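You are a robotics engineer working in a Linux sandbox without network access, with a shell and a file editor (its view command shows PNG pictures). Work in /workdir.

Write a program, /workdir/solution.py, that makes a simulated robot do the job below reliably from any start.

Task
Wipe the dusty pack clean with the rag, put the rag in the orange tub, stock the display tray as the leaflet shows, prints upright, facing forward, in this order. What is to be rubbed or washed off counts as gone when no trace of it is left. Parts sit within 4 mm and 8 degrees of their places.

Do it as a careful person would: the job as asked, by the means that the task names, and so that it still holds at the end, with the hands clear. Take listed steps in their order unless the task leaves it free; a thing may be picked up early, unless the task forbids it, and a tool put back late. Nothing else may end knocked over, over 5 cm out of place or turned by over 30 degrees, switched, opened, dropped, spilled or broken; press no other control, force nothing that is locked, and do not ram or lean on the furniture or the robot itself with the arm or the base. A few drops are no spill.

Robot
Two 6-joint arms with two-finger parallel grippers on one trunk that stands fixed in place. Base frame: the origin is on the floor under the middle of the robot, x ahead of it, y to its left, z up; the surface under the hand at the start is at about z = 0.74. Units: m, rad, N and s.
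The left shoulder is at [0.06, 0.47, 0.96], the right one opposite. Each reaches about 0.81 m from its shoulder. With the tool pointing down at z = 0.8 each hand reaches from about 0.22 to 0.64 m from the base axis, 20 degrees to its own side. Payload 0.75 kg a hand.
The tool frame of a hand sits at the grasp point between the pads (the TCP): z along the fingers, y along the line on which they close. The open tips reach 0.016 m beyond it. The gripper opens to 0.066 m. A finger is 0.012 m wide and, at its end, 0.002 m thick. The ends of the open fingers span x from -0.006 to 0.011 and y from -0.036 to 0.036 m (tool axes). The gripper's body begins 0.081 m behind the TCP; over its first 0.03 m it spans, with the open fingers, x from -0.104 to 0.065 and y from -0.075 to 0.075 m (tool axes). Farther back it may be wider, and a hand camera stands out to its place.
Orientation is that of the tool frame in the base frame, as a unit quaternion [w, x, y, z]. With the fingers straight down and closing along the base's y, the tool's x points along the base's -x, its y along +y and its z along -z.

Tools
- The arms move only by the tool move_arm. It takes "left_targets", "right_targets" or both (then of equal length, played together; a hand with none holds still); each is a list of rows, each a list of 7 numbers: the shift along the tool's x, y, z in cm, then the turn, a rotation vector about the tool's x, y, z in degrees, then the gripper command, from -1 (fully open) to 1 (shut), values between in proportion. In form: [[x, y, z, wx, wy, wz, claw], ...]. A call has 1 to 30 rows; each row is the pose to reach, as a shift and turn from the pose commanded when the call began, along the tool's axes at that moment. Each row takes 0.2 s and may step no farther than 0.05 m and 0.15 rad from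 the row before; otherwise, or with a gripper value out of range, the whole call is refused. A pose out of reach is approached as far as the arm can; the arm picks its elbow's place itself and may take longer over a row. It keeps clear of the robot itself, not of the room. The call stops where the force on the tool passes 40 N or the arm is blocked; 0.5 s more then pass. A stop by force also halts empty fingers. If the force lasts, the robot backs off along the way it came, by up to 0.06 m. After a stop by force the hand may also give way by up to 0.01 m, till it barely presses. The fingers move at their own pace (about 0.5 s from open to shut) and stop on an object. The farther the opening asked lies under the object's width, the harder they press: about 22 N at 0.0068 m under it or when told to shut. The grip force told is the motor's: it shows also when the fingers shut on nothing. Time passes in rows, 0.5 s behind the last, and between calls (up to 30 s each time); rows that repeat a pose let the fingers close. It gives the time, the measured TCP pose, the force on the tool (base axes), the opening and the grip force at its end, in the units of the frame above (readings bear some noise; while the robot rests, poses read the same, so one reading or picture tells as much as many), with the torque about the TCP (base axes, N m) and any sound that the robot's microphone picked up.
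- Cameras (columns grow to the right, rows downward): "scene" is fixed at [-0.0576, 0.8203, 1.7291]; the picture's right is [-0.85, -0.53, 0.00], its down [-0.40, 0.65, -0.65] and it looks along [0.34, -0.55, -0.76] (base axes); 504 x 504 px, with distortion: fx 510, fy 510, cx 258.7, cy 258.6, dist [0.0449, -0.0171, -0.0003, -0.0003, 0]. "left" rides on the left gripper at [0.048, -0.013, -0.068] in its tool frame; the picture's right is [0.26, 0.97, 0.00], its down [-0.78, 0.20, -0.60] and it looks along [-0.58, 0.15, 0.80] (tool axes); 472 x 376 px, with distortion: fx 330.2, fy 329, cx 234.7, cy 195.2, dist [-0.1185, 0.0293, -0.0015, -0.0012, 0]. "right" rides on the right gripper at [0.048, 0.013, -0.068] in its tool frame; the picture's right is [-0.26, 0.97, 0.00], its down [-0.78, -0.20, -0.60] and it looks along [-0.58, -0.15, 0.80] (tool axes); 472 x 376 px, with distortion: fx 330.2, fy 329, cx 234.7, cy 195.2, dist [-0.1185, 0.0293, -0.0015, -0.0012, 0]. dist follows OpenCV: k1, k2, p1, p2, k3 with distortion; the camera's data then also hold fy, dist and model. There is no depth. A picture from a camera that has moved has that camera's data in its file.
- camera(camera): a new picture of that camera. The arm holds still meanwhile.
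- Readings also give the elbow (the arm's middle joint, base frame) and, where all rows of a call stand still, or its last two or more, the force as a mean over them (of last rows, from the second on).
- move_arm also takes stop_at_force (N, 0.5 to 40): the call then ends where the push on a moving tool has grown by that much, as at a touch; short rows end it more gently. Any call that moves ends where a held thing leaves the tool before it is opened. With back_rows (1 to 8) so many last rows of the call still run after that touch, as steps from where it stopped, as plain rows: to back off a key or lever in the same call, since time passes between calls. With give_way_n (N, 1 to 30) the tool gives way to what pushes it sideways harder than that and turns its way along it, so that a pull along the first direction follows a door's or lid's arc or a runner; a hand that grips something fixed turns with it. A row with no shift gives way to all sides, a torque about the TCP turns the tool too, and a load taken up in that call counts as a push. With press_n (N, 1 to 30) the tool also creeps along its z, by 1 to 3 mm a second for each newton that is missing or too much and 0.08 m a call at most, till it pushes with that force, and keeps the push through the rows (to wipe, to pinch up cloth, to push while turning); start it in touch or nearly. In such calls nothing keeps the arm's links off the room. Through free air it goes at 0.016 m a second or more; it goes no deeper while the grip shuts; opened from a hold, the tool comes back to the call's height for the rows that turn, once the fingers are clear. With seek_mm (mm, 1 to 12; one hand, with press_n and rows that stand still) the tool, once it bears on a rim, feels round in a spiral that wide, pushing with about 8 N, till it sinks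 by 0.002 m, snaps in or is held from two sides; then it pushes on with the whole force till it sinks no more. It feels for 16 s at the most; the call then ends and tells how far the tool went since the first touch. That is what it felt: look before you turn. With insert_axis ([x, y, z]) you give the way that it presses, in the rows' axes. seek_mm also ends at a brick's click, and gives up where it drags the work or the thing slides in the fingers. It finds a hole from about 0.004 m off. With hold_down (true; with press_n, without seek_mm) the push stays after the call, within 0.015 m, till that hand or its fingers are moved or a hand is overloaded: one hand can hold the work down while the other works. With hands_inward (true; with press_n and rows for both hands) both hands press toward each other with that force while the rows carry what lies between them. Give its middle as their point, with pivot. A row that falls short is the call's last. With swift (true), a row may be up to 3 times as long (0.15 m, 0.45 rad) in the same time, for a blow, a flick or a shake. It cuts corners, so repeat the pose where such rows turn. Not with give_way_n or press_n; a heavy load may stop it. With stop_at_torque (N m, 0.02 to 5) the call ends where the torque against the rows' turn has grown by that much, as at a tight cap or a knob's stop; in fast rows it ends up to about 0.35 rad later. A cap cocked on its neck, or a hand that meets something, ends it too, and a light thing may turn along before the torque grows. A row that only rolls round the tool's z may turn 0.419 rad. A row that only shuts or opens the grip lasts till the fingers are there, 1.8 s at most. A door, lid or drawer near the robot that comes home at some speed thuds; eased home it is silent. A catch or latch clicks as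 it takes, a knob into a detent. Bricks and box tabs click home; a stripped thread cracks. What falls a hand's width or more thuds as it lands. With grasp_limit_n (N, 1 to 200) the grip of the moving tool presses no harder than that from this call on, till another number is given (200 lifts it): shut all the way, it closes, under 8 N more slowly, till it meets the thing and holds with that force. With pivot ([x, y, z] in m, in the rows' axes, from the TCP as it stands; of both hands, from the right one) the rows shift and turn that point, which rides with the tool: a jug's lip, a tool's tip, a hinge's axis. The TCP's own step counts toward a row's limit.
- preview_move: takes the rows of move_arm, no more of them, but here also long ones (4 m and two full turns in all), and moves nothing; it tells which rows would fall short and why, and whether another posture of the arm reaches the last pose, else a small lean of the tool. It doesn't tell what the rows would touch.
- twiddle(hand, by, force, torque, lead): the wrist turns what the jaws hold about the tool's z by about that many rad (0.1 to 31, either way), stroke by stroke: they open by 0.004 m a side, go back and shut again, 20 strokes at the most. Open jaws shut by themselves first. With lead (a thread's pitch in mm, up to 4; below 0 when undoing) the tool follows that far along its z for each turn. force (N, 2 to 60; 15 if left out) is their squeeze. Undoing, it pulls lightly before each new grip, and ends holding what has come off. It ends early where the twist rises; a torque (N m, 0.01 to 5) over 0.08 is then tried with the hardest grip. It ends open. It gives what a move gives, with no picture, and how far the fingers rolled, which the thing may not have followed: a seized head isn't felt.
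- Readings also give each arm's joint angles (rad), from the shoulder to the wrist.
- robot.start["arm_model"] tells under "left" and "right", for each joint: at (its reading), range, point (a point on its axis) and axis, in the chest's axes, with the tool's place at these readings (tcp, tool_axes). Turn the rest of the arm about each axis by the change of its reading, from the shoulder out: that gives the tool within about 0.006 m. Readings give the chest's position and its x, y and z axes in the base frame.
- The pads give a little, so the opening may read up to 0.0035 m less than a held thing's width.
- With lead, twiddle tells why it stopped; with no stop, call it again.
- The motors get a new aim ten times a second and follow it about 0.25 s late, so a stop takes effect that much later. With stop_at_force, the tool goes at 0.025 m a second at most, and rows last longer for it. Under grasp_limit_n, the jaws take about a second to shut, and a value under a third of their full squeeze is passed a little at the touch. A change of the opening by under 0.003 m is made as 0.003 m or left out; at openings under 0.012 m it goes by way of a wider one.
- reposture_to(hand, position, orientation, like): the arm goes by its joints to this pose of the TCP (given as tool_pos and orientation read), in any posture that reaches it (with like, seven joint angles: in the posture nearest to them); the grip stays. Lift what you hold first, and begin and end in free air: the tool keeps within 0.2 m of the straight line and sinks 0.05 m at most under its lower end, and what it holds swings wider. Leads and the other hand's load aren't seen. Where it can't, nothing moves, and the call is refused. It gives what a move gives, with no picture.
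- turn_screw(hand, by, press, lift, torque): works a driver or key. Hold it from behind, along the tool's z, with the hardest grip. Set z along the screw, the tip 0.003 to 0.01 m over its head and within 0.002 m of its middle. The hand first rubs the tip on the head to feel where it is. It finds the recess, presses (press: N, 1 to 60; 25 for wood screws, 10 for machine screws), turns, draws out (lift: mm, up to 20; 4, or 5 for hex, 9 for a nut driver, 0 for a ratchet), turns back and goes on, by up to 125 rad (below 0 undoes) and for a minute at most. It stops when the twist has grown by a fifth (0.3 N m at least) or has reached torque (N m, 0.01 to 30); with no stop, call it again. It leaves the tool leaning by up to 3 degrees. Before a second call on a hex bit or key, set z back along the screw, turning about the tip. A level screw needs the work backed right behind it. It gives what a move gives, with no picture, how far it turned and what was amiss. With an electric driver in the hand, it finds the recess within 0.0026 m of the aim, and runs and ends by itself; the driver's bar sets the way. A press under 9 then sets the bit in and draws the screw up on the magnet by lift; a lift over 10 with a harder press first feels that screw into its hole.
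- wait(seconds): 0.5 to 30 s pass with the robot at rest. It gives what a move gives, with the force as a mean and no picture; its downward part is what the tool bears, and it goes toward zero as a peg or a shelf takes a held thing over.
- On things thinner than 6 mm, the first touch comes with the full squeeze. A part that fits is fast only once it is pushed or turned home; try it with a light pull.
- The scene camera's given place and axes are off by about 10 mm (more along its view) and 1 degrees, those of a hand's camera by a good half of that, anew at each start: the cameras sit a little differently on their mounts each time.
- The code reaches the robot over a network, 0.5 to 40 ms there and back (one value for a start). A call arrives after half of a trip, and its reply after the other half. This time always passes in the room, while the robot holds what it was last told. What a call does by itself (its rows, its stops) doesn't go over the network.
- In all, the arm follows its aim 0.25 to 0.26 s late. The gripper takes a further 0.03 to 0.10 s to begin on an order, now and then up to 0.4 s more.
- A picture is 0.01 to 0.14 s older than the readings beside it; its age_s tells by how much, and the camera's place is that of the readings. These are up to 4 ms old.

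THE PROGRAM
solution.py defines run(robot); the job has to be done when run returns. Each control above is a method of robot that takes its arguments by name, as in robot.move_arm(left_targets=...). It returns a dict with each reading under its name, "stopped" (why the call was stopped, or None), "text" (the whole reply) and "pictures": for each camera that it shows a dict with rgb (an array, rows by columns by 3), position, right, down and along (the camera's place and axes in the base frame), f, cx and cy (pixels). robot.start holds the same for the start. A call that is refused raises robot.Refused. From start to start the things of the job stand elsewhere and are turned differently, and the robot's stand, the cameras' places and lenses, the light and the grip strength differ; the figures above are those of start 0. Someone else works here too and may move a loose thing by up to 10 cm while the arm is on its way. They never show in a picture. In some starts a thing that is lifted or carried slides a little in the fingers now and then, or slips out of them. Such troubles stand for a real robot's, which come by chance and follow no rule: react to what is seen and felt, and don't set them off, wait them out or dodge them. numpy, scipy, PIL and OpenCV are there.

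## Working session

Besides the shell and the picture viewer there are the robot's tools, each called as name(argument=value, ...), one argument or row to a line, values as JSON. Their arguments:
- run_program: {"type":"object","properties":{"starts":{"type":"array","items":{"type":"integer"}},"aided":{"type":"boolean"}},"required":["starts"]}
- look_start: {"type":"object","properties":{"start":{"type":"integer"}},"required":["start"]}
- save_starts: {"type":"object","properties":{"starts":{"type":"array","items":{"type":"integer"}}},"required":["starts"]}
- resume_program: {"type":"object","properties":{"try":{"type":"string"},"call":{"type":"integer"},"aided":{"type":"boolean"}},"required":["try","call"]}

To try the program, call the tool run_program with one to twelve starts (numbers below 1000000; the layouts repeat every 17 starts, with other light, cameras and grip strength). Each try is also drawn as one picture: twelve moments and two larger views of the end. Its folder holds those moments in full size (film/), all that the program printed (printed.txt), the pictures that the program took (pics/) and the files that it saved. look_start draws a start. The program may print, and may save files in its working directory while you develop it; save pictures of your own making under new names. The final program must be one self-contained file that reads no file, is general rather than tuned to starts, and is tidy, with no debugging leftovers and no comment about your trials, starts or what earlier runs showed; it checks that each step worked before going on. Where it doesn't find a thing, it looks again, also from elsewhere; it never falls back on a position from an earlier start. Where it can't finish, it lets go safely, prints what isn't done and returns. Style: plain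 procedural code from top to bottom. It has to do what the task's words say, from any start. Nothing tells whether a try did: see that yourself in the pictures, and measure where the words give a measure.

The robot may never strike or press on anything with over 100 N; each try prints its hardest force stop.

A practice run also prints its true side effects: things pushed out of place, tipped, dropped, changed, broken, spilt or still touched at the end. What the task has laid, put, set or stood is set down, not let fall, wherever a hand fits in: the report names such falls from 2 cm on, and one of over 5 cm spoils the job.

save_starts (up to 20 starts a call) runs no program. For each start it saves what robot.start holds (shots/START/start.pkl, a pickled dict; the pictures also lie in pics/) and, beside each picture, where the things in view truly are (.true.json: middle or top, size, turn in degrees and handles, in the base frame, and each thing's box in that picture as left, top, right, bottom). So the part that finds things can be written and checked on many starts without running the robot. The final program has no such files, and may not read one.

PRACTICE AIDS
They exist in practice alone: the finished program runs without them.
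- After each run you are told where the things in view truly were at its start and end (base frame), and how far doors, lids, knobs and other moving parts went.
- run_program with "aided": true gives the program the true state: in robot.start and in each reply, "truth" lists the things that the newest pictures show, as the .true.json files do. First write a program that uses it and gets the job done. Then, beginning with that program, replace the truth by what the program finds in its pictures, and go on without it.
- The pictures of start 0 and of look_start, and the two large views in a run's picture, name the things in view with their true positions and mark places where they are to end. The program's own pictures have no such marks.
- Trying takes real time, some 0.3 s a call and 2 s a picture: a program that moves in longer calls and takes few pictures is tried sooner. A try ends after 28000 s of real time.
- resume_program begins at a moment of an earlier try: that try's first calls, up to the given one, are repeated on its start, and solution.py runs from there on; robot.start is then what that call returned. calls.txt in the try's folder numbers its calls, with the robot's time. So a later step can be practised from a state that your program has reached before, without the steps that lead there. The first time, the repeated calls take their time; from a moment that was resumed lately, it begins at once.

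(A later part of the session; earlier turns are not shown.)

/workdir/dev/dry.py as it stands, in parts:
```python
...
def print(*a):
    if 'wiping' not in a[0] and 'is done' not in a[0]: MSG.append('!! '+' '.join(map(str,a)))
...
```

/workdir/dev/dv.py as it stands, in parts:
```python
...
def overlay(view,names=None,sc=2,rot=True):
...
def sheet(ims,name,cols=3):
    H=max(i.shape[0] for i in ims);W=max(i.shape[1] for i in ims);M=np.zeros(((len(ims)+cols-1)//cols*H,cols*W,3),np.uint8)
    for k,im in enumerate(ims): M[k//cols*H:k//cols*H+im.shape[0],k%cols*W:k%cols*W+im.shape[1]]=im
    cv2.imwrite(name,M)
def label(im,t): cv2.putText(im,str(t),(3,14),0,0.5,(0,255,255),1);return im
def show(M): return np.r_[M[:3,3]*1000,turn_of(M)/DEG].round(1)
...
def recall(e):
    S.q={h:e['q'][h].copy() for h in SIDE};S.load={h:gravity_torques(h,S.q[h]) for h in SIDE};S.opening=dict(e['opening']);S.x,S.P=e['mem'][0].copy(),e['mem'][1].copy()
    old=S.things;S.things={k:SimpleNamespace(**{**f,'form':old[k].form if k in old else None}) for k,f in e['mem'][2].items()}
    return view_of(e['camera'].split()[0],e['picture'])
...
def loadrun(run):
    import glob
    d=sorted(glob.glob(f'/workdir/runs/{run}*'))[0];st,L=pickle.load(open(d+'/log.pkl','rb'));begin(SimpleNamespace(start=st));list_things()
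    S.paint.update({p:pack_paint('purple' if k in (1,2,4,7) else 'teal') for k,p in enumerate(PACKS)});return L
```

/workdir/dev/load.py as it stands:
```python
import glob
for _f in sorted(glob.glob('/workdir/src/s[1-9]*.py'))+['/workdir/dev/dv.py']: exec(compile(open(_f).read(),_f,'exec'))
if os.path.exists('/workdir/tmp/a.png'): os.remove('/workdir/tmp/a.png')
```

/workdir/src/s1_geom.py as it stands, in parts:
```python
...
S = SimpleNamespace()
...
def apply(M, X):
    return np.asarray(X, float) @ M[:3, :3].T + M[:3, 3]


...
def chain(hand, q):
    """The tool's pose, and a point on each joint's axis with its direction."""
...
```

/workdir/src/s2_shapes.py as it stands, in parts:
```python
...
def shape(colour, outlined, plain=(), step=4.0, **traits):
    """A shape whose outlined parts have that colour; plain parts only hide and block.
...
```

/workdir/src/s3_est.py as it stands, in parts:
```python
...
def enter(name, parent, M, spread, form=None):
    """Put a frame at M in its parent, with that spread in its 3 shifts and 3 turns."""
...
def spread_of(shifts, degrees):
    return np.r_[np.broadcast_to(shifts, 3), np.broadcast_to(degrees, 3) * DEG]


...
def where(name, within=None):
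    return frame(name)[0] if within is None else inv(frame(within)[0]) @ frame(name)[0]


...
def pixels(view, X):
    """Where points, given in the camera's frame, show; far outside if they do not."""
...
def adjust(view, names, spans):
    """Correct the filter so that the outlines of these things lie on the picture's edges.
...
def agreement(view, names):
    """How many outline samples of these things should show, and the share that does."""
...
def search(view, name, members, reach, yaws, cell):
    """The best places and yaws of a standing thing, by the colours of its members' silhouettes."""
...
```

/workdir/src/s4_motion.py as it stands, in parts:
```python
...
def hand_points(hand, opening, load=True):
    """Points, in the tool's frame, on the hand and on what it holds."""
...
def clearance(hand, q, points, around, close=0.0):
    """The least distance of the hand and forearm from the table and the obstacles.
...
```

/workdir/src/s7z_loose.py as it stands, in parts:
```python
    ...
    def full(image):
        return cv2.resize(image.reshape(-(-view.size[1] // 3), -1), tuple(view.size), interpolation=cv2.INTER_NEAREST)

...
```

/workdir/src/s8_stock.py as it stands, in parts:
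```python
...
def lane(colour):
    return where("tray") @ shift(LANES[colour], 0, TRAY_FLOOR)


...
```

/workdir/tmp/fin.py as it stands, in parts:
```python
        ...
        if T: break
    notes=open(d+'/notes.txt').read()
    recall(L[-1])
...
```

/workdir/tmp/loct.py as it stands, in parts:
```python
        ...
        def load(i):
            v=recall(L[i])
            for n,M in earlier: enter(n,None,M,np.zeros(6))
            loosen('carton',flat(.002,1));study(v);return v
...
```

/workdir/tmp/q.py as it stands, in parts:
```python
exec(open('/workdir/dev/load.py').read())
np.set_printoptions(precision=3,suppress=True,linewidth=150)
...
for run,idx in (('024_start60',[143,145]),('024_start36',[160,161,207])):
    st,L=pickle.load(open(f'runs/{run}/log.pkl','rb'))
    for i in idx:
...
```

View /workdir/tmp/a.png

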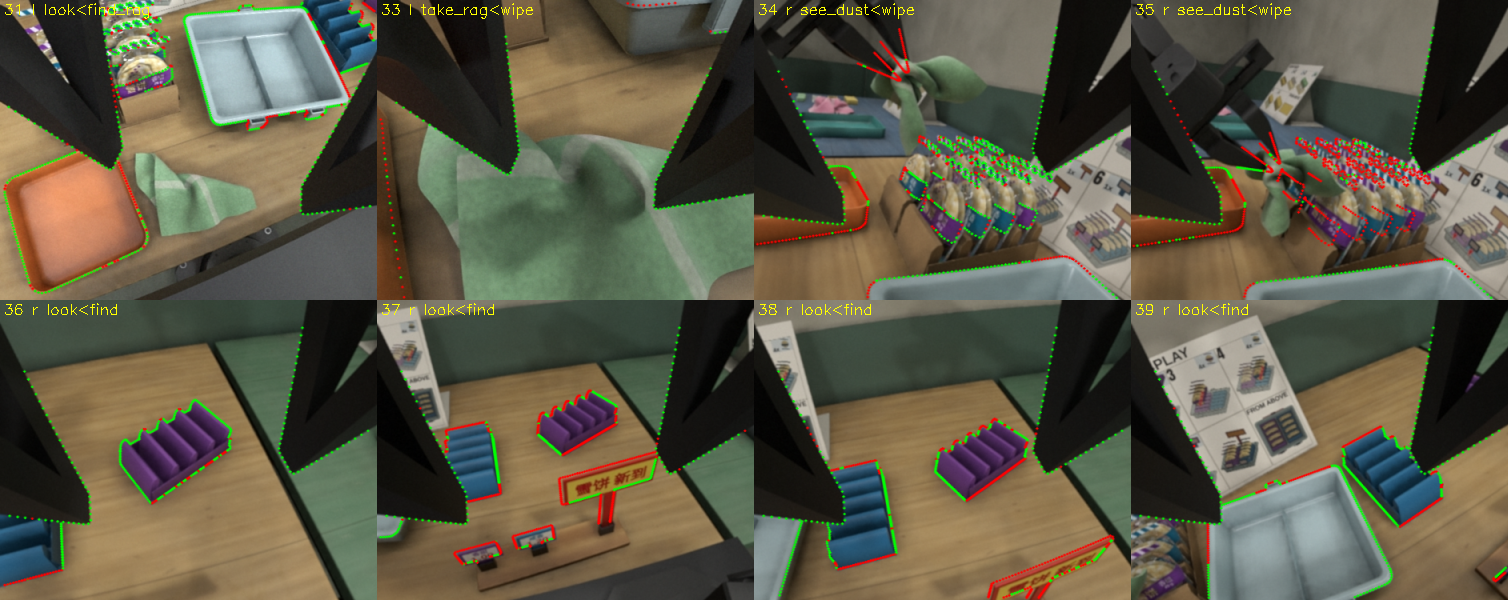

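```bash
cd /workdir && cat > tmp/dust.py <<'E'
import sys
exec(open('/workdir/dev/load.py').read())
import glob,re
# rectified front of the dusty pack (first row pair) and of the next, clean pack at the hand-over
tiles=[]
for d in sorted(glob.glob(f'/workdir/runs/{sys.argv[1]}_*')):
    N=open(d+'/notes.txt').read()
    m=[re.search(r' n(\d+) c\d+\] shown pack '+k,N) for k in '41']
    if not all(m): continue
    st,L=pickle.load(open(d+'/log.pkl','rb'));col=[]
    for k,mm in zip('41',m):
        e=L[int(mm.group(1))-1];im=e['picture']['rgb'];col.append(cv2.resize(im[30:330,110:370],None,fx=1.15,fy=1.15,interpolation=cv2.INTER_CUBIC))
    t=np.vstack(col[:int(sys.argv[2])]).copy();cv2.putText(t,d[-4:],(3,15),0,.5,(255,255,0));tiles.append(t)
while len(tiles)%5: tiles.append(tiles[0]*0)
cv2.imwrite('/workdir/tmp/a.png',np.vstack([np.hstack(tiles[i:i+5]) for i in range(0,len(tiles),5)])[...,::-1])
E
python tmp/dust.py 026 1; for r in runs/026_*; do echo ${r: -4} $(grep -h "rag lifted" $r/notes.txt | awk '{print $(NF-1)}') $(grep -h "wiped" $r/notes.txt | sed 's/.*wiped//; s/|.*//' | awk '{printf "(%s %s %s %s) ", $1,$2,$3,$4}'); done
```

```text
2006 10.2 (12.0 0.232 0.232 3.1) (13.1 0.151 0.272 6.8) (17.9 0.124 0.333 3.8) (19.7 0.060 0.358 0.1)
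2008 11.6
2009 9.9 (12.0 0.277 0.277 2.3) (12.3 0.072 0.305 3.4) (13.7 0.072 0.338 5.6) (17.2 0.057 0.369 0.2)
2010 9.8 (12.0 0.307 0.307 3.6) (13.6 0.301 0.297 7.5) (19.1 0.103 0.294 2.3) (19.4 0.065 0.265 2.1)
2011 9.6 (12.0 0.297 0.297 2.6) (12.6 0.308 0.366 3.4) (14.0 0.413 0.205 7.3) (19.3 0.125 0.239 1.7) (19.0 0.061 0.248 0.2)
2013 11.5 (12.0 0.150 0.150 12.9) (22.9 0.306 0.245 0.2) (21.1 0.175 0.213 3.1) (22.2 0.194 0.248 0.3) (20.5 0.181 0.169 2.8) (21.3 0.122 0.229 0) (19.3 0.207 0.295 0.1) (17.4 0.158 0.275 0.8) (16.2 0.239 0.296 9.5)
2014 11.2 (12.0 0.316 0.316 4.7) (14.7 0.083 0.351 3.2) (15.9 0.076 0.361 7.3) (21.2 0.169 0.414 0.2) (19.4 0.091 0.408 0.0)
2015 10.4 (12.0 0.218 0.218 3.3) (13.3 0.055 0.239 1.6) (12.9 0.047 0.260 4.0) (14.9 0.053 0.257 1.4)
2017 9.7 (12.0 0.273 0.273 3.2) (13.2 0.082 0.306 2.2) (13.5 0.083 0.344 8.3) (19.7 0.172 0.373 0) (17.7 0.055 0.321 0.2)
2019 11.2
2021 11.0 (12.0 0.285 0.285 4.0) (14.0 0.110 0.237 4.3) (16.4 0.070 0.217 7.4) (21.7 0.299 0.396 0.2) (20.0 0.212 0.335 0.1) (18.1 0.091 0.323 0.1)
2022 10.4 (12.0 0.248 0.248 2.6) (12.6 0.061 0.276 2.9) (13.5 0.053 0.293 5.6) (17.1 0.089 0.343 2.4)
```

View /workdir/tmp/a.png

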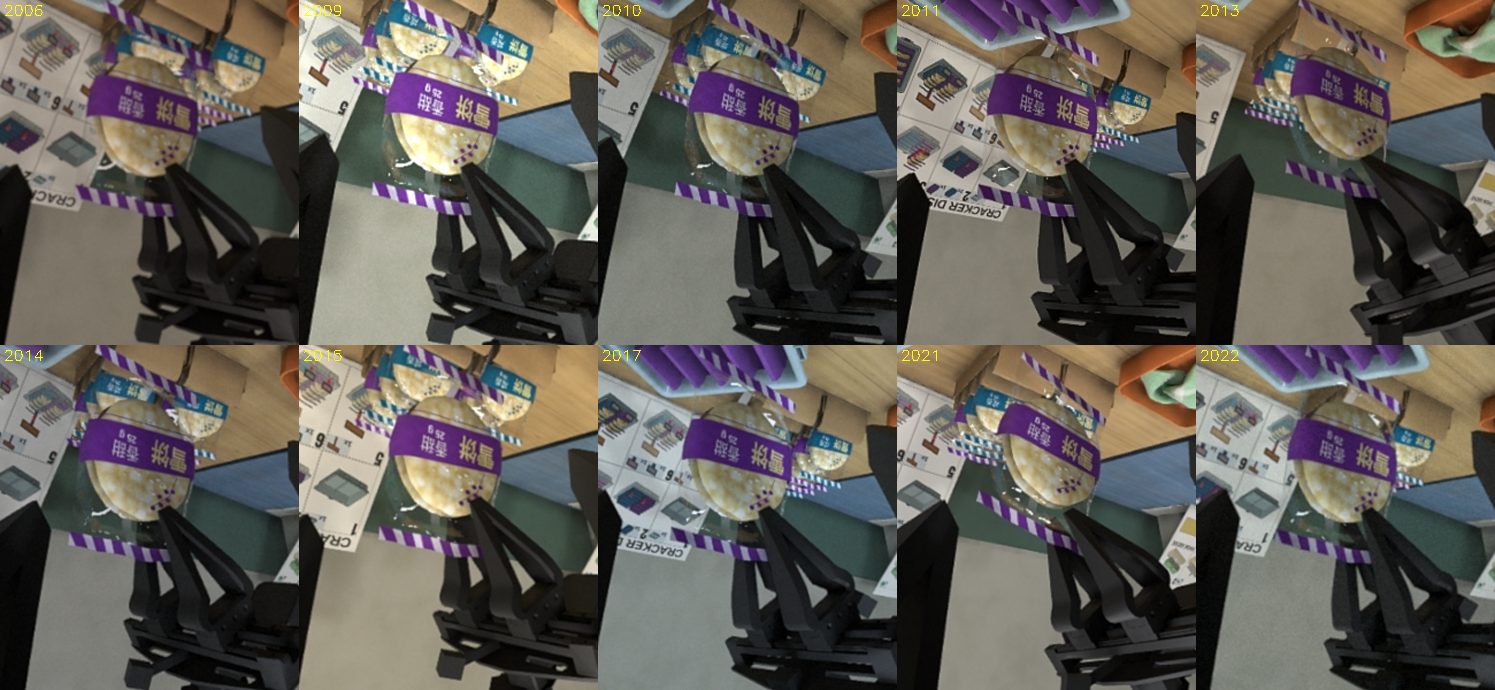

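```bash
cd /workdir && cat dev/dv.py | head -50; cat tmp/ov.py
```

```text
# dev helpers (exec'd after the src files)
import pickle,sys,os,time
np.set_printoptions(precision=2,suppress=True,linewidth=170)
def overlay(view,names=None,sc=2,rot=True):
    im=cv2.resize(np.ascontiguousarray(view.picture['rgb'][:,:,::-1]),None,fx=sc,fy=sc,interpolation=cv2.INTER_CUBIC)
    for name in (names if names is not None else [n for n in family_of_all() if S.things[n].form.outlined and n!="leaflet"]):
        s=outline(view,name)
        if not len(s[0]): continue
        uv=pixels(view,apply(where(name,view.camera),s[0]));_,off,cl=find_edges(view,name,s,3)
        for a,o,c in zip(uv,off,cl):
            cv2.circle(im,tuple(np.round(((a+.5)*sc-.5)*8).astype(int).tolist()),8,(0,255,0) if c>0 and abs(o)<1.2 else (0,0,255),-1,cv2.LINE_AA,3)
    return im[::-1,::-1].copy() if rot and view.camera!='scene camera' else im
def sheet(ims,name,cols=3):
    H=max(i.shape[0] for i in ims);W=max(i.shape[1] for i in ims);M=np.zeros(((len(ims)+cols-1)//cols*H,cols*W,3),np.uint8)
    for k,im in enumerate(ims): M[k//cols*H:k//cols*H+im.shape[0],k%cols*W:k%cols*W+im.shape[1]]=im
    cv2.imwrite(name,M)
def label(im,t): cv2.putText(im,str(t),(3,14),0,0.5,(0,255,255),1);return im
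def show(M): return np.r_[M[:3,3]*1000,turn_of(M)/DEG].round(1)
LOG=[]
def keep(view,tag=''):
    LOG.append(dict(tag=tag,camera=view.camera,picture=view.picture,q={h:S.q[h].copy() for h in SIDE},opening=dict(S.opening),mem=remember(),reply=S.reply));return view
def dump(): 
    for e in LOG:
        for f in e['mem'][2].values(): f['form']=None
    pickle.dump((S.robot.start,LOG),open('log.pkl','wb'))
def recall(e):
    S.q={h:e['q'][h].copy() for h in SIDE};S.load={h:gravity_torques(h,S.q[h]) for h in SIDE};S.opening=dict(e['opening']);S.x,S.P=e['mem'][0].copy(),e['mem'][1].copy()
    old=S.things;S.things={k:SimpleNamespace(**{**f,'form':old[k].form if k in old else None}) for k,f in e['mem'][2].items()}
    return view_of(e['camera'].split()[0],e['picture'])
TRUE={}
def truths(r):
    for t in r.get('truth',[]): TRUE[t['name']]=t
    return r.get('truth',[])
def tpose(name): t=TRUE[name];return on_table(*t.get('centre',t.get('top'))[:2],t['yaw']*DEG)
def state(h): return f"t={S.reply['t']:.0f} op={S.opening[h]*1000:.1f} g={S.reply[h+'_grip_force']} F={S.reply[h+'_force']}"
def fitshape(obs,build,par,free,spans,prior=2.0,loose=(.003,1.5)):
    """obs: list of (entry-like recall function giving view, name). per-observation pose is free."""
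    from scipy.spatial import cKDTree
    D=[np.zeros(6) for _ in obs];p0=dict(par)
    for span in spans:
        names=free if span<=7 else [];N=6*len(obs)+len(names);H=np.zeros((N,N));g=np.zeros(N);rs=[];cache={}
        for a,(get,name,arg) in enumerate(obs):
            if arg not in cache:
                cache[arg]=(build(par,arg),[build({**par,k:par[k]+.01},arg) for k in names])
            form,alts=cache[arg]
            v=get();t=S.things[name];t.form=form;t.pose=t.pose@nudge(S.x[t.at])@nudge(D[a]);S.x[t.at]=0
            s=outline(v,name);W=1/spread_of(*loose)**2;sl=slice(6*a,6*a+6);H[sl,sl]+=np.diag(W);g[sl]-=W*D[a]
            if len(s[0])<4: continue
            n,off,cl=find_edges(v,name,s,span);M=where(name,v.camera);X=apply(M,s[0])
            slope=(np.c_[n,-(n*X[:,:2]).sum(1)/X[:,2]]*v.picture['f']/X[:,2:])@M[:3,:3]
exec(open('/workdir/dev/load.py').read())
L=loadrun(sys.argv[1]);cols,sc=int(sys.argv[2]),float(sys.argv[3]);sel=eval(sys.argv[4]) if len(sys.argv)>4 else range(len(L));ims=[]
for i in sel:
    if i>=len(L): continue
    v=recall(L[i]);im=overlay(v,[n for n in family_of_all() if S.things[n].form.outlined and n!='leaflet'],max(sc,1))
    if sc<1: im=cv2.resize(im,None,fx=sc,fy=sc,interpolation=cv2.INTER_AREA)
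    ims.append(label(im[:int(376*sc),:int(472*sc)].copy(),f"{i%len(L)} {v.camera[0]} {L[i]['tag'][:22]}"))
sheet(ims,'tmp/a.png',cols)
```

```bash
cd /workdir && cat > tmp/dust.py <<'E'
exec(open('/workdir/dev/load.py').read())
import re
def rect(e,name,half=.044):
    v=recall(e);z,x=np.mgrid[0.056:-0.03:-0.0004,-half:half:0.0004]
    X=np.stack([x,np.full(x.shape,-0.007),z],-1)
    uv=np.float32(pixels(v,apply(where(name,v.camera),X)))
    im=cv2.remap(v.picture['rgb'],uv[...,0],uv[...,1],cv2.INTER_CUBIC).astype(float)
    return np.uint8(np.clip(im*215/np.percentile(im,93),0,255))[...,::-1].copy()
if __name__=='__main__':
  cols=[]
  for d in sorted(glob.glob(f'/workdir/runs/{sys.argv[1]}_*'))[eval(sys.argv[2])]:
    N=open(d+'/notes.txt').read()
    m=[re.search(r' n(\d+) c\d+\] '+k,N) for k in ('purple','shown pack 4','taken over','shown pack 1')]
    if not all(m): continue
    L=loadrun(os.path.basename(d));i=[int(k.group(1))-1 for k in m]
    cols.append([label(rect(L[i[0]-1],'pack 4'),d[-4:]),rect(L[i[1]],'pack 4'),rect(L[i[2]+1],'pack 4'),rect(L[i[3]],'pack 1')])
  sheet([c[k] for k in range(4) for c in cols],'tmp/a.png',len(cols))
E
python tmp/dust.py 026 "slice(0,9)"
```

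```text
(no output)
```

View /workdir/tmp/a.png

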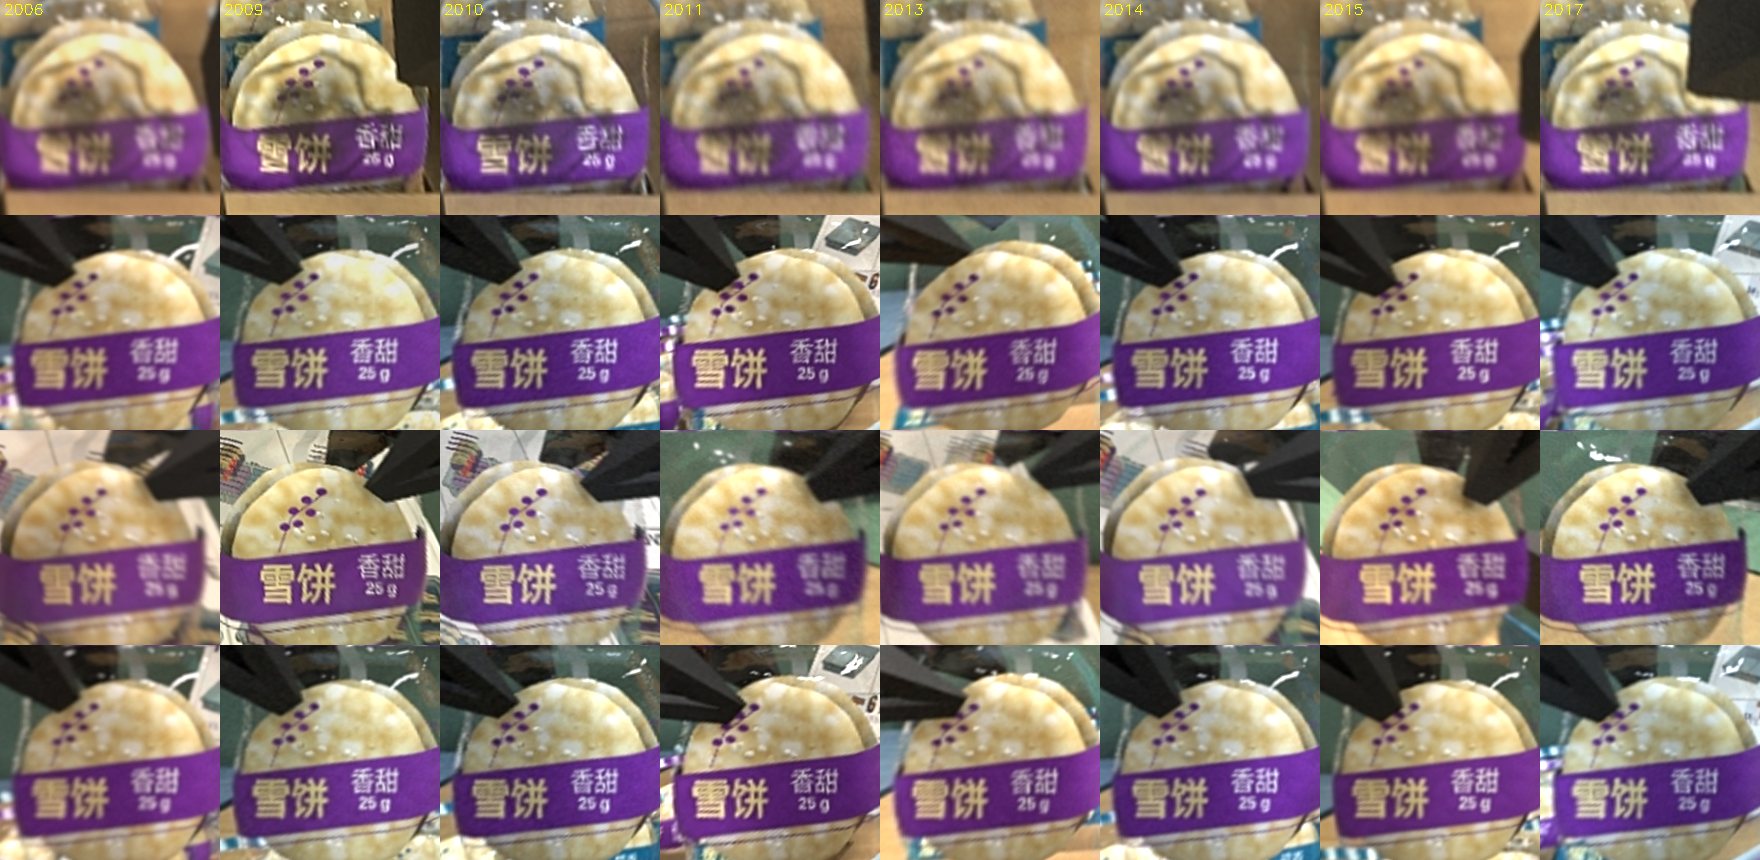

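```bash
cd /workdir && cat > tmp/dust2.py <<'E'
__name__='x';exec(open('/workdir/tmp/dust.py').read())
def align(a,b):
    g=lambda im:cv2.GaussianBlur(np.float32(im[...,1]),(0,0),1.5)
    m=np.zeros(a.shape[:2],np.uint8);cv2.ellipse(m,(112,125),(80,75),0,0,360,1,-1);m[a.max(2)<70]=0;m[b.max(2)<70]=0
    W=np.eye(2,3,dtype=np.float32)
    try: _,W=cv2.findTransformECC(g(a),g(b),W,cv2.MOTION_AFFINE,(3,60,1e-5),m,5)
    except cv2.error: pass
    return cv2.warpAffine(b,W,a.shape[1::-1],flags=cv2.INTER_LINEAR|cv2.WARP_INVERSE_MAP)
ims=[]
for d in sorted(glob.glob(f'/workdir/runs/{sys.argv[1]}_*')):
    N=open(d+'/notes.txt').read()
    m=[re.search(r' n(\d+) c\d+\] '+k,N) for k in ('shown pack 4','shown pack 1')]
    if not all(m): continue
    L=loadrun(os.path.basename(d));i=[int(k.group(1))-1 for k in m]
    a,b=rect(L[i[0]],'pack 4'),rect(L[i[1]],'pack 1');b=align(a,b)
    D=cv2.GaussianBlur(np.log(np.float32(a)+15)-np.log(np.float32(b)+15),(0,0),2);D-=np.median(D[70:120,70:150].reshape(-1,3),0)
    ims.append(label(np.uint8(np.clip(128+D*800,0,255)),d[-4:]))
sheet(ims,'tmp/a.png',6)
E
python tmp/dust2.py 026
```

```text
(no output)
```

View /workdir/tmp/a.png

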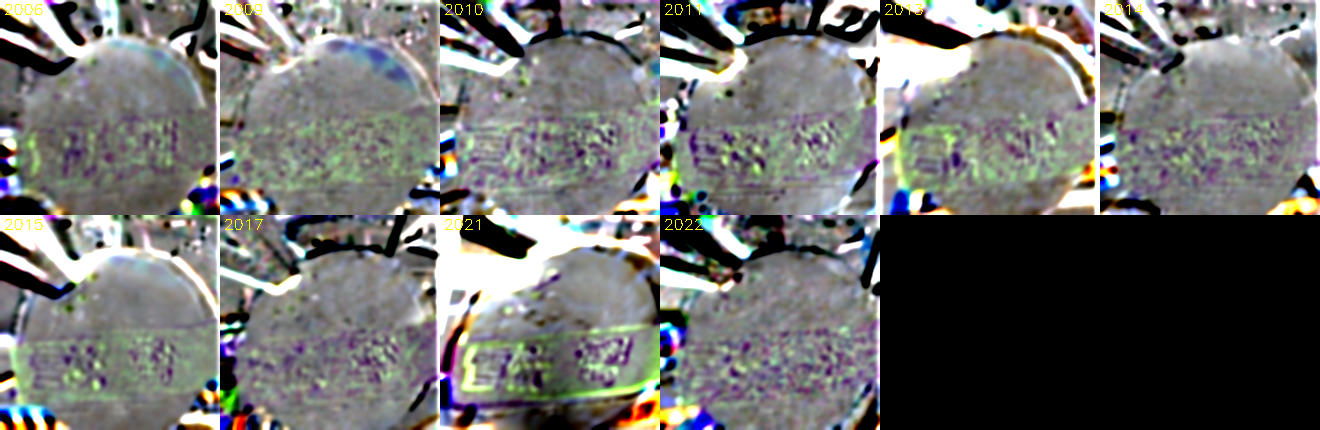

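```bash
cd /workdir && grep "n[4-9][0-9] " runs/026_start2015/notes.txt | cut -c1-150 | sed -n '4,24p'; python tmp/ov.py 026_start2015 4 0.8 "[68,69,70,76,80,81,85,90]"
```

```text
[194s r672 n44 c96] wiped 14.9 0.053 0.257 1.4 | op 8.3 65.9
[214s r771 n46 c104] rag in tub 1.0 | op 65.9 65.9
[240s r793 n49 c118] !! set_rack: Dropped: right | op 65.9 9.4
[240s r793 n49 c118] forget purple rack [ 477.  -599.4  796.8   -0.     0.4   52.1] | op 65.9 9.4
[251s r802 n51 c124] front purple rack 25 1.00 0.74 0.19 | op 65.9 64.1
[287s r839 n60 c153] rack down [ 0.3  0.2  0.3  0.3 -0.  -0.6] | op 65.9 50.0
[291s r843 n62 c157] rests purple rack [(79, np.float64(0.9620253164556962)), (90, np.float64(0.9666666666666667))] [ 0.3  0.1  0.  -0.   0.   0. ] | 
[331s r880 n71 c185] rack down [-14.4  -6.4  18.   -8.8  -1.2  -0.9] | op 65.9 50.4
[333s r883 n71 c186] !! set_rack: Trouble: the blue rack does not go down | op 65.9 50.4
[361s r915 n77 c208] rack down [ -4.4 -12.6  19.3  -8.2  -2.8   0.6] | op 65.9 50.0
[363s r917 n77 c209] !! set_rack: Trouble: the blue rack does not go down | op 65.9 50.0
[383s r938 n81 c223] !! set_rack: Trouble: the right arm stopped: stopped in row 2 (right hand): the force on the tool passed its limit at 51 N (the r
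[409s r969 n86 c240] !! set_rack: Trouble: the right arm stopped: out of reach | op 65.9 49.3
[431s r991 n91 c257] rack down [-2.1 -0.4  2.9  1.5  1.3 -0.6] | op 65.9 49.3
[435s r997 n93 c261] rests blue rack [(89, np.float64(0.6966292134831461)), (80, np.float64(0.7875))] [-0.7  2.8  0.   0.   0.   0.3] | op 65.9 64.1
[465s r1020 n95 c274] pack gripped pack 4 [-28.   -0.   43.1 171.7   0.   54.1] | op 18.4 64.1
[481s r1038 n96 c279] shown pack 4 [-2.4 -4.7 -2.   1.  -0.1  0. ] | op 18.4 64.1
[492s r1051 n96 c282] taken over [ 19.6  -0.   48.  175.7   0.  -39. ] | op 18.4 18.4
```

View /workdir/tmp/a.png

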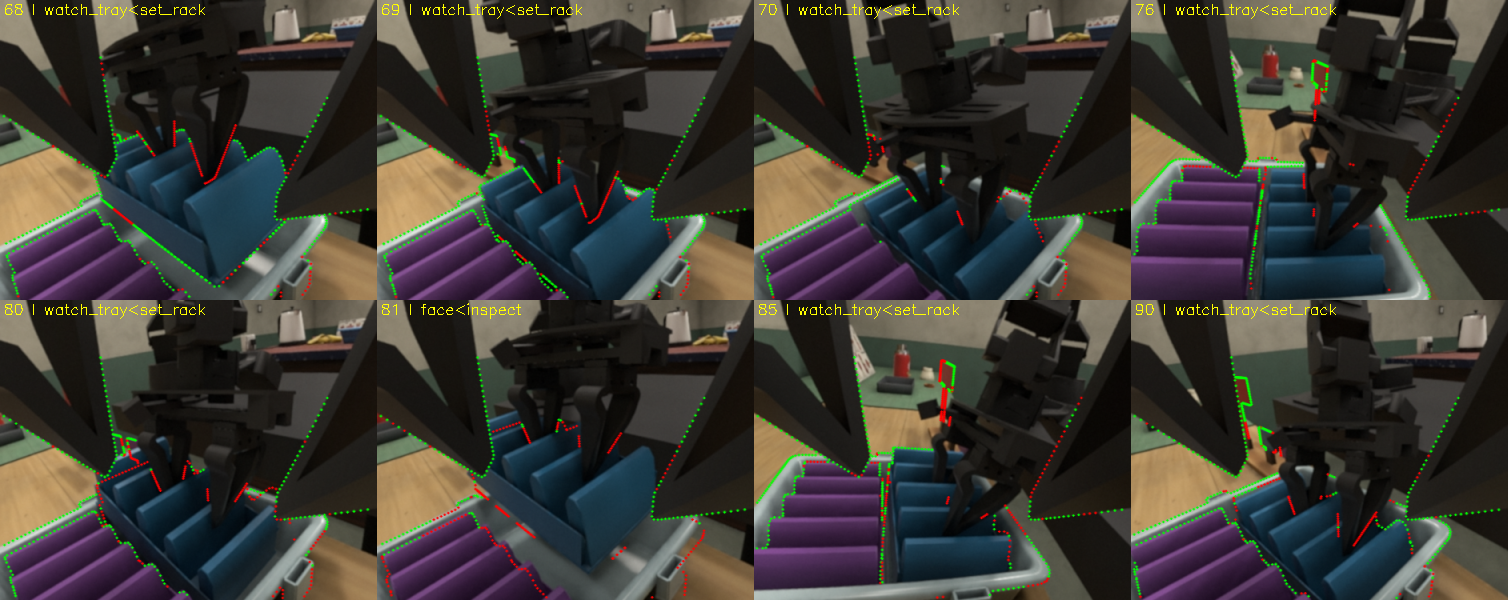

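```bash
cd /workdir && cat > tmp/q.py <<'E'
exec(open('/workdir/dev/load.py').read())
L=loadrun('026_start2015')
for i in (65,66,67,68,69,70,71,73,74,75,76,79,80,84,85,89,90):
    e=L[i];recall(e);r=e['reply'];q=S.q['right']
    print(i,e['tag'][:10],q,np.array(r['right_tool_pos']),'F',r['right_force'],'clr',round(clearance('right',q,hand_points('right',.05,False),([(np.eye(4),S.things['stand'].form)],None)),3),'wrist',chain('right',q)[1][4])
print(show(where('right','blue rack')))
E
python tmp/q.py; sed -n '172,186p' runs/026_start2015/calls.txt | tr '\n' ';'
```

```text
65 pick_rack< [ 0.12  0.35  1.77 -0.    0.99 -1.34] [ 0.48 -0.42  0.87] F [0.0, 0.7, -2.1] clr 0.109 wrist [ 0.47 -0.42  1.07]
66 face<inspe [ 0.91  0.3   1.83  0.06  0.98 -2.28] [ 0.3  -0.14  0.87] F [0.2, 1.0, -0.5] clr 0.088 wrist [ 0.31 -0.15  1.07]
67 watch_tray [ 0.91  0.3   1.83  0.06  0.98 -2.28] [ 0.3  -0.14  0.87] F [0.2, 1.0, -0.5] clr 0.088 wrist [ 0.31 -0.15  1.07]
68 watch_tray [ 0.9   0.33  1.85  0.06  0.94 -2.31] [ 0.3  -0.15  0.86] F [-1.1, -0.6, -0.2] clr 0.089 wrist [ 0.31 -0.16  1.06]
69 watch_tray [ 0.9   0.4   1.88  0.07  0.84 -2.31] [ 0.3  -0.15  0.82] F [2.7, 0.9, -2.2] clr 0.061 wrist [ 0.31 -0.16  1.02]
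70 watch_tray [ 0.9   0.45  1.89  0.07  0.77 -2.31] [ 0.3  -0.15  0.8 ] F [0.0, -1.6, 6.7] clr 0.038 wrist [ 0.31 -0.16  1.  ]
71 face<inspe [ 0.97  0.37  1.79 -0.07  1.05 -2.16] [ 0.3  -0.15  0.85] F [1.1, -1.7, 1.8] clr 0.079 wrist [ 0.29 -0.13  1.05]
73 watch_tray [ 0.97  0.37  1.79 -0.07  1.05 -2.16] [ 0.3  -0.15  0.85] F [1.7, -2.3, 1.2] clr 0.079 wrist [ 0.29 -0.13  1.05]
74 watch_tray [ 0.95  0.27  1.94 -0.08  0.8  -2.18] [ 0.3  -0.15  0.85] F [1.3, -0.4, -1.8] clr 0.077 wrist [ 0.28 -0.16  1.05]
75 watch_tray [ 0.96  0.35  1.99 -0.1   0.67 -2.17] [ 0.3  -0.15  0.81] F [-0.7, -1.5, -0.9] clr 0.055 wrist [ 0.27 -0.16  1.01]
76 watch_tray [ 0.95  0.4   2.   -0.1   0.59 -2.17] [ 0.3  -0.15  0.8 ] F [-2.7, -1.4, 7.2] clr 0.034 wrist [ 0.28 -0.16  0.99]
79 watch_tray [ 1.02  0.3   1.97 -0.25  0.81 -2.08] [ 0.3  -0.16  0.84] F [2.0, 2.5, -2.0] clr 0.062 wrist [ 0.26 -0.15  1.04]
80 watch_tray [ 1.01  0.36  2.   -0.28  0.67 -2.03] [ 0.3  -0.15  0.81] F [2.3, 0.0, 22.9] clr 0.042 wrist [ 0.26 -0.15  1.01]
84 watch_tray [ 0.96  0.24  2.06 -0.09  0.67 -2.25] [ 0.29 -0.16  0.84] F [1.4, 2.9, -1.6] clr 0.058 wrist [ 0.26 -0.18  1.04]
85 watch_tray [ 1.01  0.33  2.17 -0.44  0.44 -1.93] [ 0.29 -0.17  0.79] F [-0.1, 1.5, 2.4] clr 0.015 wrist [ 0.24 -0.19  0.99]
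89 watch_tray [ 0.96  0.28  2.21 -0.22  0.38 -2.21] [ 0.29 -0.17  0.8 ] F [1.0, 0.5, 0.1] clr 0.026 wrist [ 0.25 -0.21  0.99]
90 watch_tray [ 0.97  0.34  2.24 -0.44  0.27 -1.97] [ 0.29 -0.17  0.78] F [0.5, -1.5, 9.9] clr -0.001 wrist [ 0.24 -0.21  0.97]
[   6.3  -13.9   38.8    0.3 -162.    15.6]
172 317.9 s move_arm;173 323.5 s move_arm;174 323.5 s camera;175 323.7 s camera;176 325.0 s move_arm;177 325.0 s camera;178 326.5 s move_arm;179 327.2 s move_arm;180 327.9 s move_arm;181 328.6 s move_arm;182 328.6 s camera;183 329.8 s move_arm;184 330.7 s move_arm;185 330.7 s camera;186 333.1 s move_arm;
```

```bash
cd /workdir && cat > tmp/q.py <<'E'
exec(open('/workdir/dev/load.py').read())
L=loadrun('026_start2015')
for i in (63,64,65,66,67,68,69,70,71,72,73,74,75,76,79,80):
    e=L[i];recall(e)
    print(i,e['camera'][0],e['tag'][:10],e.get('locks'),'G',show(where('right','blue rack')),'lane',show(inv(lane('blue'))@where('blue rack')),'tray',show(where('tray'))[[0,1,5]])
E
python tmp/q.py | cut -c1-260;  python tmp/ov.py 026_start2015 3 1.1 "[64,65,66,68,69,73]"
```

```text
63 r pick_rack< [('blue rack', 87)] G [  3.7 -13.5 130.2   0.2 179.8  -6.2] lane [-156.   271.7   -3.     0.    -0.   -96.8] tray [ 361.5 -154.  -179.1]
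64 r close_on<p [('blue rack', 70)] G [  5.2 -14.3  77.8  -0.3 179.6  -6.9] lane [-156.2  271.7   -3.     0.    -0.   -96.7] tray [ 361.5 -154.  -179.1]
65 r pick_rack< [('blue rack', 52)] G [   4.   -15.1   54.    -1.  -179.6    6.4] lane [-153.8  270.4   69.9   -0.1   -1.2  -97.3] tray [ 361.5 -154.  -179.1]
66 l face<inspe [('blue rack', 143), ('tray', 129)] G [  2.9 -14.3  53.8   0.6 179.8  -6.6] lane [ 3.  -1.7 73.9  0.2  0.1 -0.2] tray [ 361.6 -154.5 -178.9]
67 l watch_tray [('tray', 126), ('blue rack', 141)] G [  2.8 -14.5  53.9   0.6 179.7  -6.6] lane [ 3.  -1.7 73.7  0.2  0.1 -0.3] tray [ 361.6 -154.5 -178.8]
68 l watch_tray [('tray', 121), ('blue rack', 127)] G [  2.5 -14.5  53.8   0.6 179.7  -6.4] lane [-0.3  0.1 59.5 -0.   0.1  0.1] tray [ 361.4 -154.6 -178.8]
69 l watch_tray [('tray', 129), ('blue rack', 52)] G [  2.5 -14.5  54.2   0.9 179.7  -6.4] lane [-0.2  0.3 21.9 -0.  -0.   0.2] tray [ 361.3 -154.4 -178.7]
70 l watch_tray [('tray', 147), ('blue rack', 0), ('blue rack', 25)] G [  17.9  -14.    33.3    0.3 -178.7   -7.1] lane [-14.4  -6.4  18.   -8.8  -1.2  -0.9] tray [ 361.5 -154.4 -178.7]
71 l face<inspe [('blue rack', 0), ('blue rack', 0), ('blue rack', 0), ('blue rack', 0), ('blue rack', 0), ('blue rack', 0)] G [  17.9  -14.    33.3    0.3 -178.7   -7.1] lane [-6.3 -0.3 77.3 -0.5  0.5 -0.5] tray [ 361.5 -154.4 -178.7]
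72 l face<inspe [('blue rack', 0), ('blue rack', 0), ('blue rack', 0), ('blue rack', 104), ('tray', 111)] G [   4.8  -13.5   50.6    1.1 -172.4    9.8] lane [12.1  7.9 62.9 10.6 -5.7 -1.6] tray [ 361.  -154.6 -178.4]
73 l watch_tray [('tray', 109), ('blue rack', 117)] G [   4.8  -14.4   51.5    1.1 -172.1    7.6] lane [12.3  7.9 61.7  9.2 -6.2 -1.6] tray [ 360.6 -154.6 -178.4]
74 l watch_tray [('tray', 101), ('blue rack', 111)] G [   5.1  -13.7   51.4    2.3 -171.4    7.4] lane [-0.4  0.1 60.1 -0.1 -0.6 -1. ] tray [ 359.6 -154.2 -178.5]
75 l watch_tray [('tray', 125), ('blue rack', 73)] G [   4.8  -13.5   51.5    2.2 -171.3    8.2] lane [ 1.6  0.5 20.7  0.8 -0.1  0.3] tray [ 359.7 -154.2 -178.4]
76 l watch_tray [('tray', 132), ('blue rack', 0), ('blue rack', 0), ('blue rack', 0), ('blue rack', 0), ('blue rack', 57)] G [   9.1   -7.6   32.4    2.1 -168.5   -3.3] lane [ -4.4 -12.6  19.3  -8.2  -2.8   0.6] tray [ 360.  -154.3 -178.2]
79 l watch_tray [('tray', 117), ('blue rack', 125)] G [  11.6   -6.6   38.2    6.5 -168.    -0.2] lane [-0.7  2.2 59.   1.1 -0.2 -0.2] tray [ 359.2 -154.6 -178.1]
80 l watch_tray [('tray', 119), ('blue rack', 0), ('blue rack', 0), ('blue rack', 0), ('blue rack', 0), ('blue rack', 0), ('blue rack', 0)] G [  11.6   -6.6   38.2    6.5 -168.    -0.2] lane [-7.2 -4.5 28.9 -1.1  1.  -0.9] tray [ 357.3 -154.  -177.1]
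```

View /workdir/tmp/a.png

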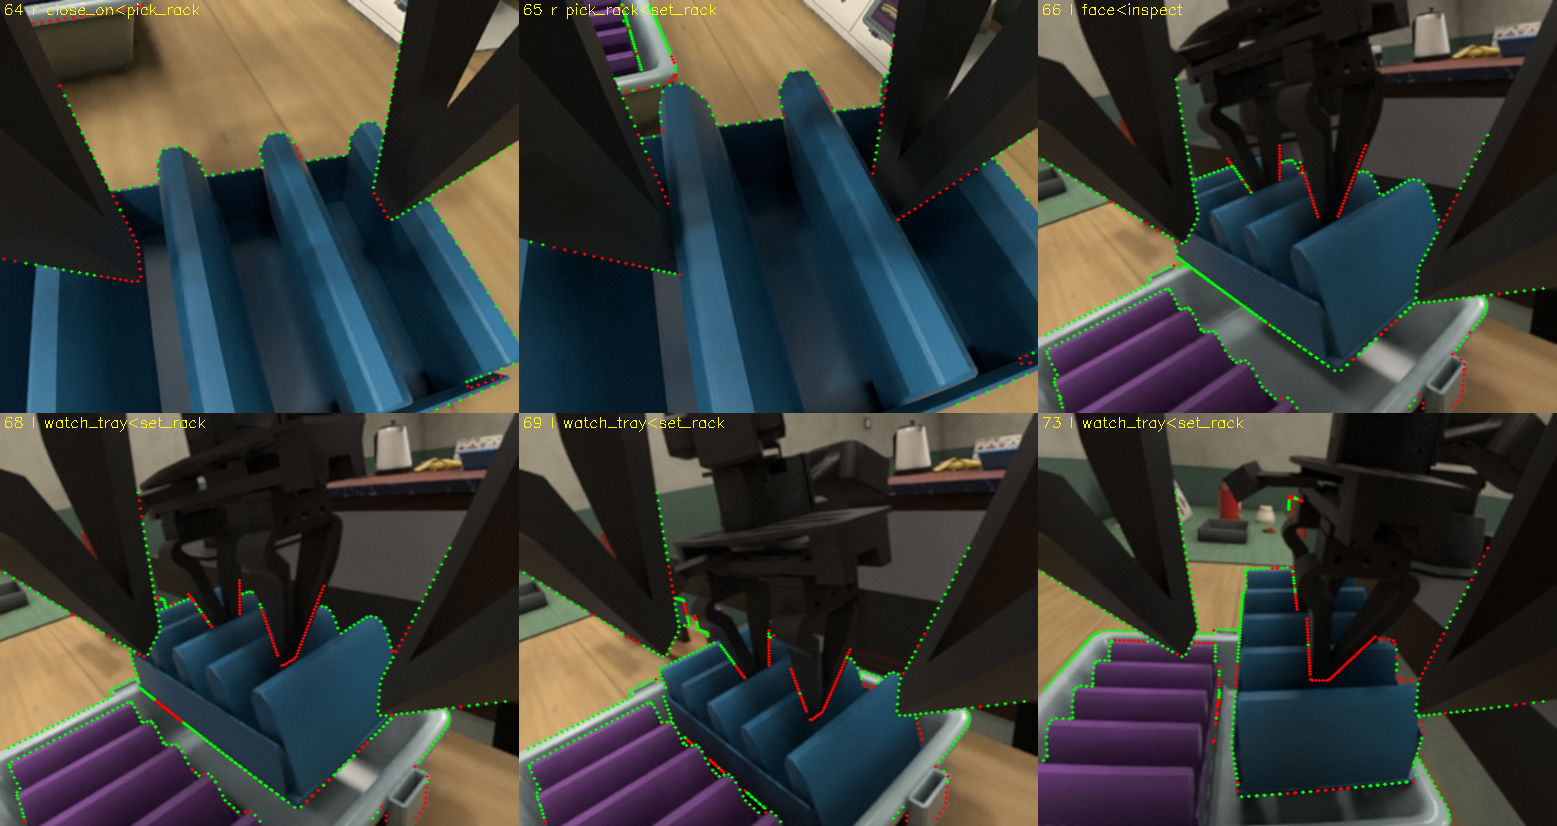

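```bash
cd /workdir && grep -n "^def agreement" -A62 src/s3_est.py | cut -d- -f2- | cut -c1-170; cat > tmp/q.py <<'E'
exec(open('/workdir/dev/load.py').read())
L=loadrun('026_start2015');n='blue rack'
for i in (70,76,80):
    recall(L[i-1]);G=where(n,'right');v=recall(L[i]);a=agreement(v,[n])
    enter(n,'right',G,spread_of(.0006,.8));b=agreement(v,[n]);adjust(v,[n],[5,5,3,3,3]);print(i,'logged',a,'carried on',b,'adjusted',agreement(v,[n]),show(inv(lane('blue'))@where(n)))
    if i==70: im=overlay(v,[n],2)
cv2.imwrite('tmp/a.png',im[150:752,100:800])
E
python tmp/q.py
```

```text
318:def agreement(view, names):
    """How many outline samples of these things should show, and the share that does."""
    fits = [np.zeros(0)]
    for name in names:
        samples = outline(view, name)
        if len(samples[0]):
            _, offset, clear = find_edges(view, name, samples, 3)
            slack = S.things[name].form.slack * view.picture["f"] / norm(where(name, view.camera)[:3, 3])
            fits.append((clear > 0) & (abs(offset) < 1.2 + slack))
    fits = np.concatenate(fits)
    return len(fits), fits.sum() / max(len(fits), 1)


def remember():
    return S.x.copy(), S.P.copy(), {name: dict(vars(thing)) for name, thing in S.things.items()}


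def restore(memory):
    S.x, S.P = memory[0].copy(), memory[1].copy()
    for name, fields in memory[2].items():
        vars(S.things[name]).update(fields)


def spans_for(view, members):
    """Search widths in pixels, from what is in doubt down to the finest."""
    widest = 0
    for name in members:
        spread, form = doubt(name, view.camera), S.things[name].form
        far = max(norm(apply(where(name, view.camera), form.middle)), 0.08)
        lever = norm(form.middle) + form.radius / 2
        widest = max(widest, 2.5 * (spread[:3].max() + lever * spread[3:].max()) * view.picture["f"] / far)
    return [span for span in (40, 40, 28, 20, 14, 10, 10, 7, 5, 5) if span < widest + 3] + [3, 3, 3]


def lock_on(view, name, members, least, spans=None):
    """Fit the members' outlines, and keep the result only if the picture bears it out."""
    memory = remember()
    surprise = adjust(view, members, spans or spans_for(view, members))
    count, share = agreement(view, members)
    if count >= least and share >= 0.64 and surprise < 30 + 3 * len(members):
        return count * share
    restore(memory)
    return 0


def grid(*axes):
    return np.stack(np.meshgrid(*axes), -1).reshape(-1, len(axes))


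def steps_to(reach, step):
    return np.arange(-round(reach / step), round(reach / step) + 1) * step


def best_matches(view, root, names, turns, shifts, width):
    """Turns and shifts in the root's frame, ranked by how well the things' colours then end at their outlines."""
    to_camera, sides, found = where(root, view.camera), [], []
    for name in names:
        points, _, out = outline(view, name)
        sides += [(view.colours[S.things[name].form.colour], sign, apply(where(name, root), points - sign * width * out))
                  for sign in (-1, 1) if len(points)]
    for R in turns if sides else ():
        score = sum(sign * sample(colour, pixels(view, apply(to_camera, apply(R, X) + shifts[:, None]))).sum(1)
                    for colour, sign, X in sides)
70 logged (36, np.float64(0.6944444444444444)) carried on (39, np.float64(0.8205128205128205)) adjusted (40, np.float64(0.45)) [-0.2  0.3  0.7  1.   1.1 -0.9]
76 logged (77, np.float64(0.7402597402597403)) carried on (82, np.float64(0.5365853658536586)) adjusted (77, np.float64(0.5714285714285714)) [-3.5 -2.2  2.6  0.8  0.7  0.4]
80 logged (52, np.float64(0.21153846153846154)) carried on (52, np.float64(0.21153846153846154)) adjusted (50, np.float64(0.22)) [-7.  -4.2 29.4 -0.9  0.9 -1.2]
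```

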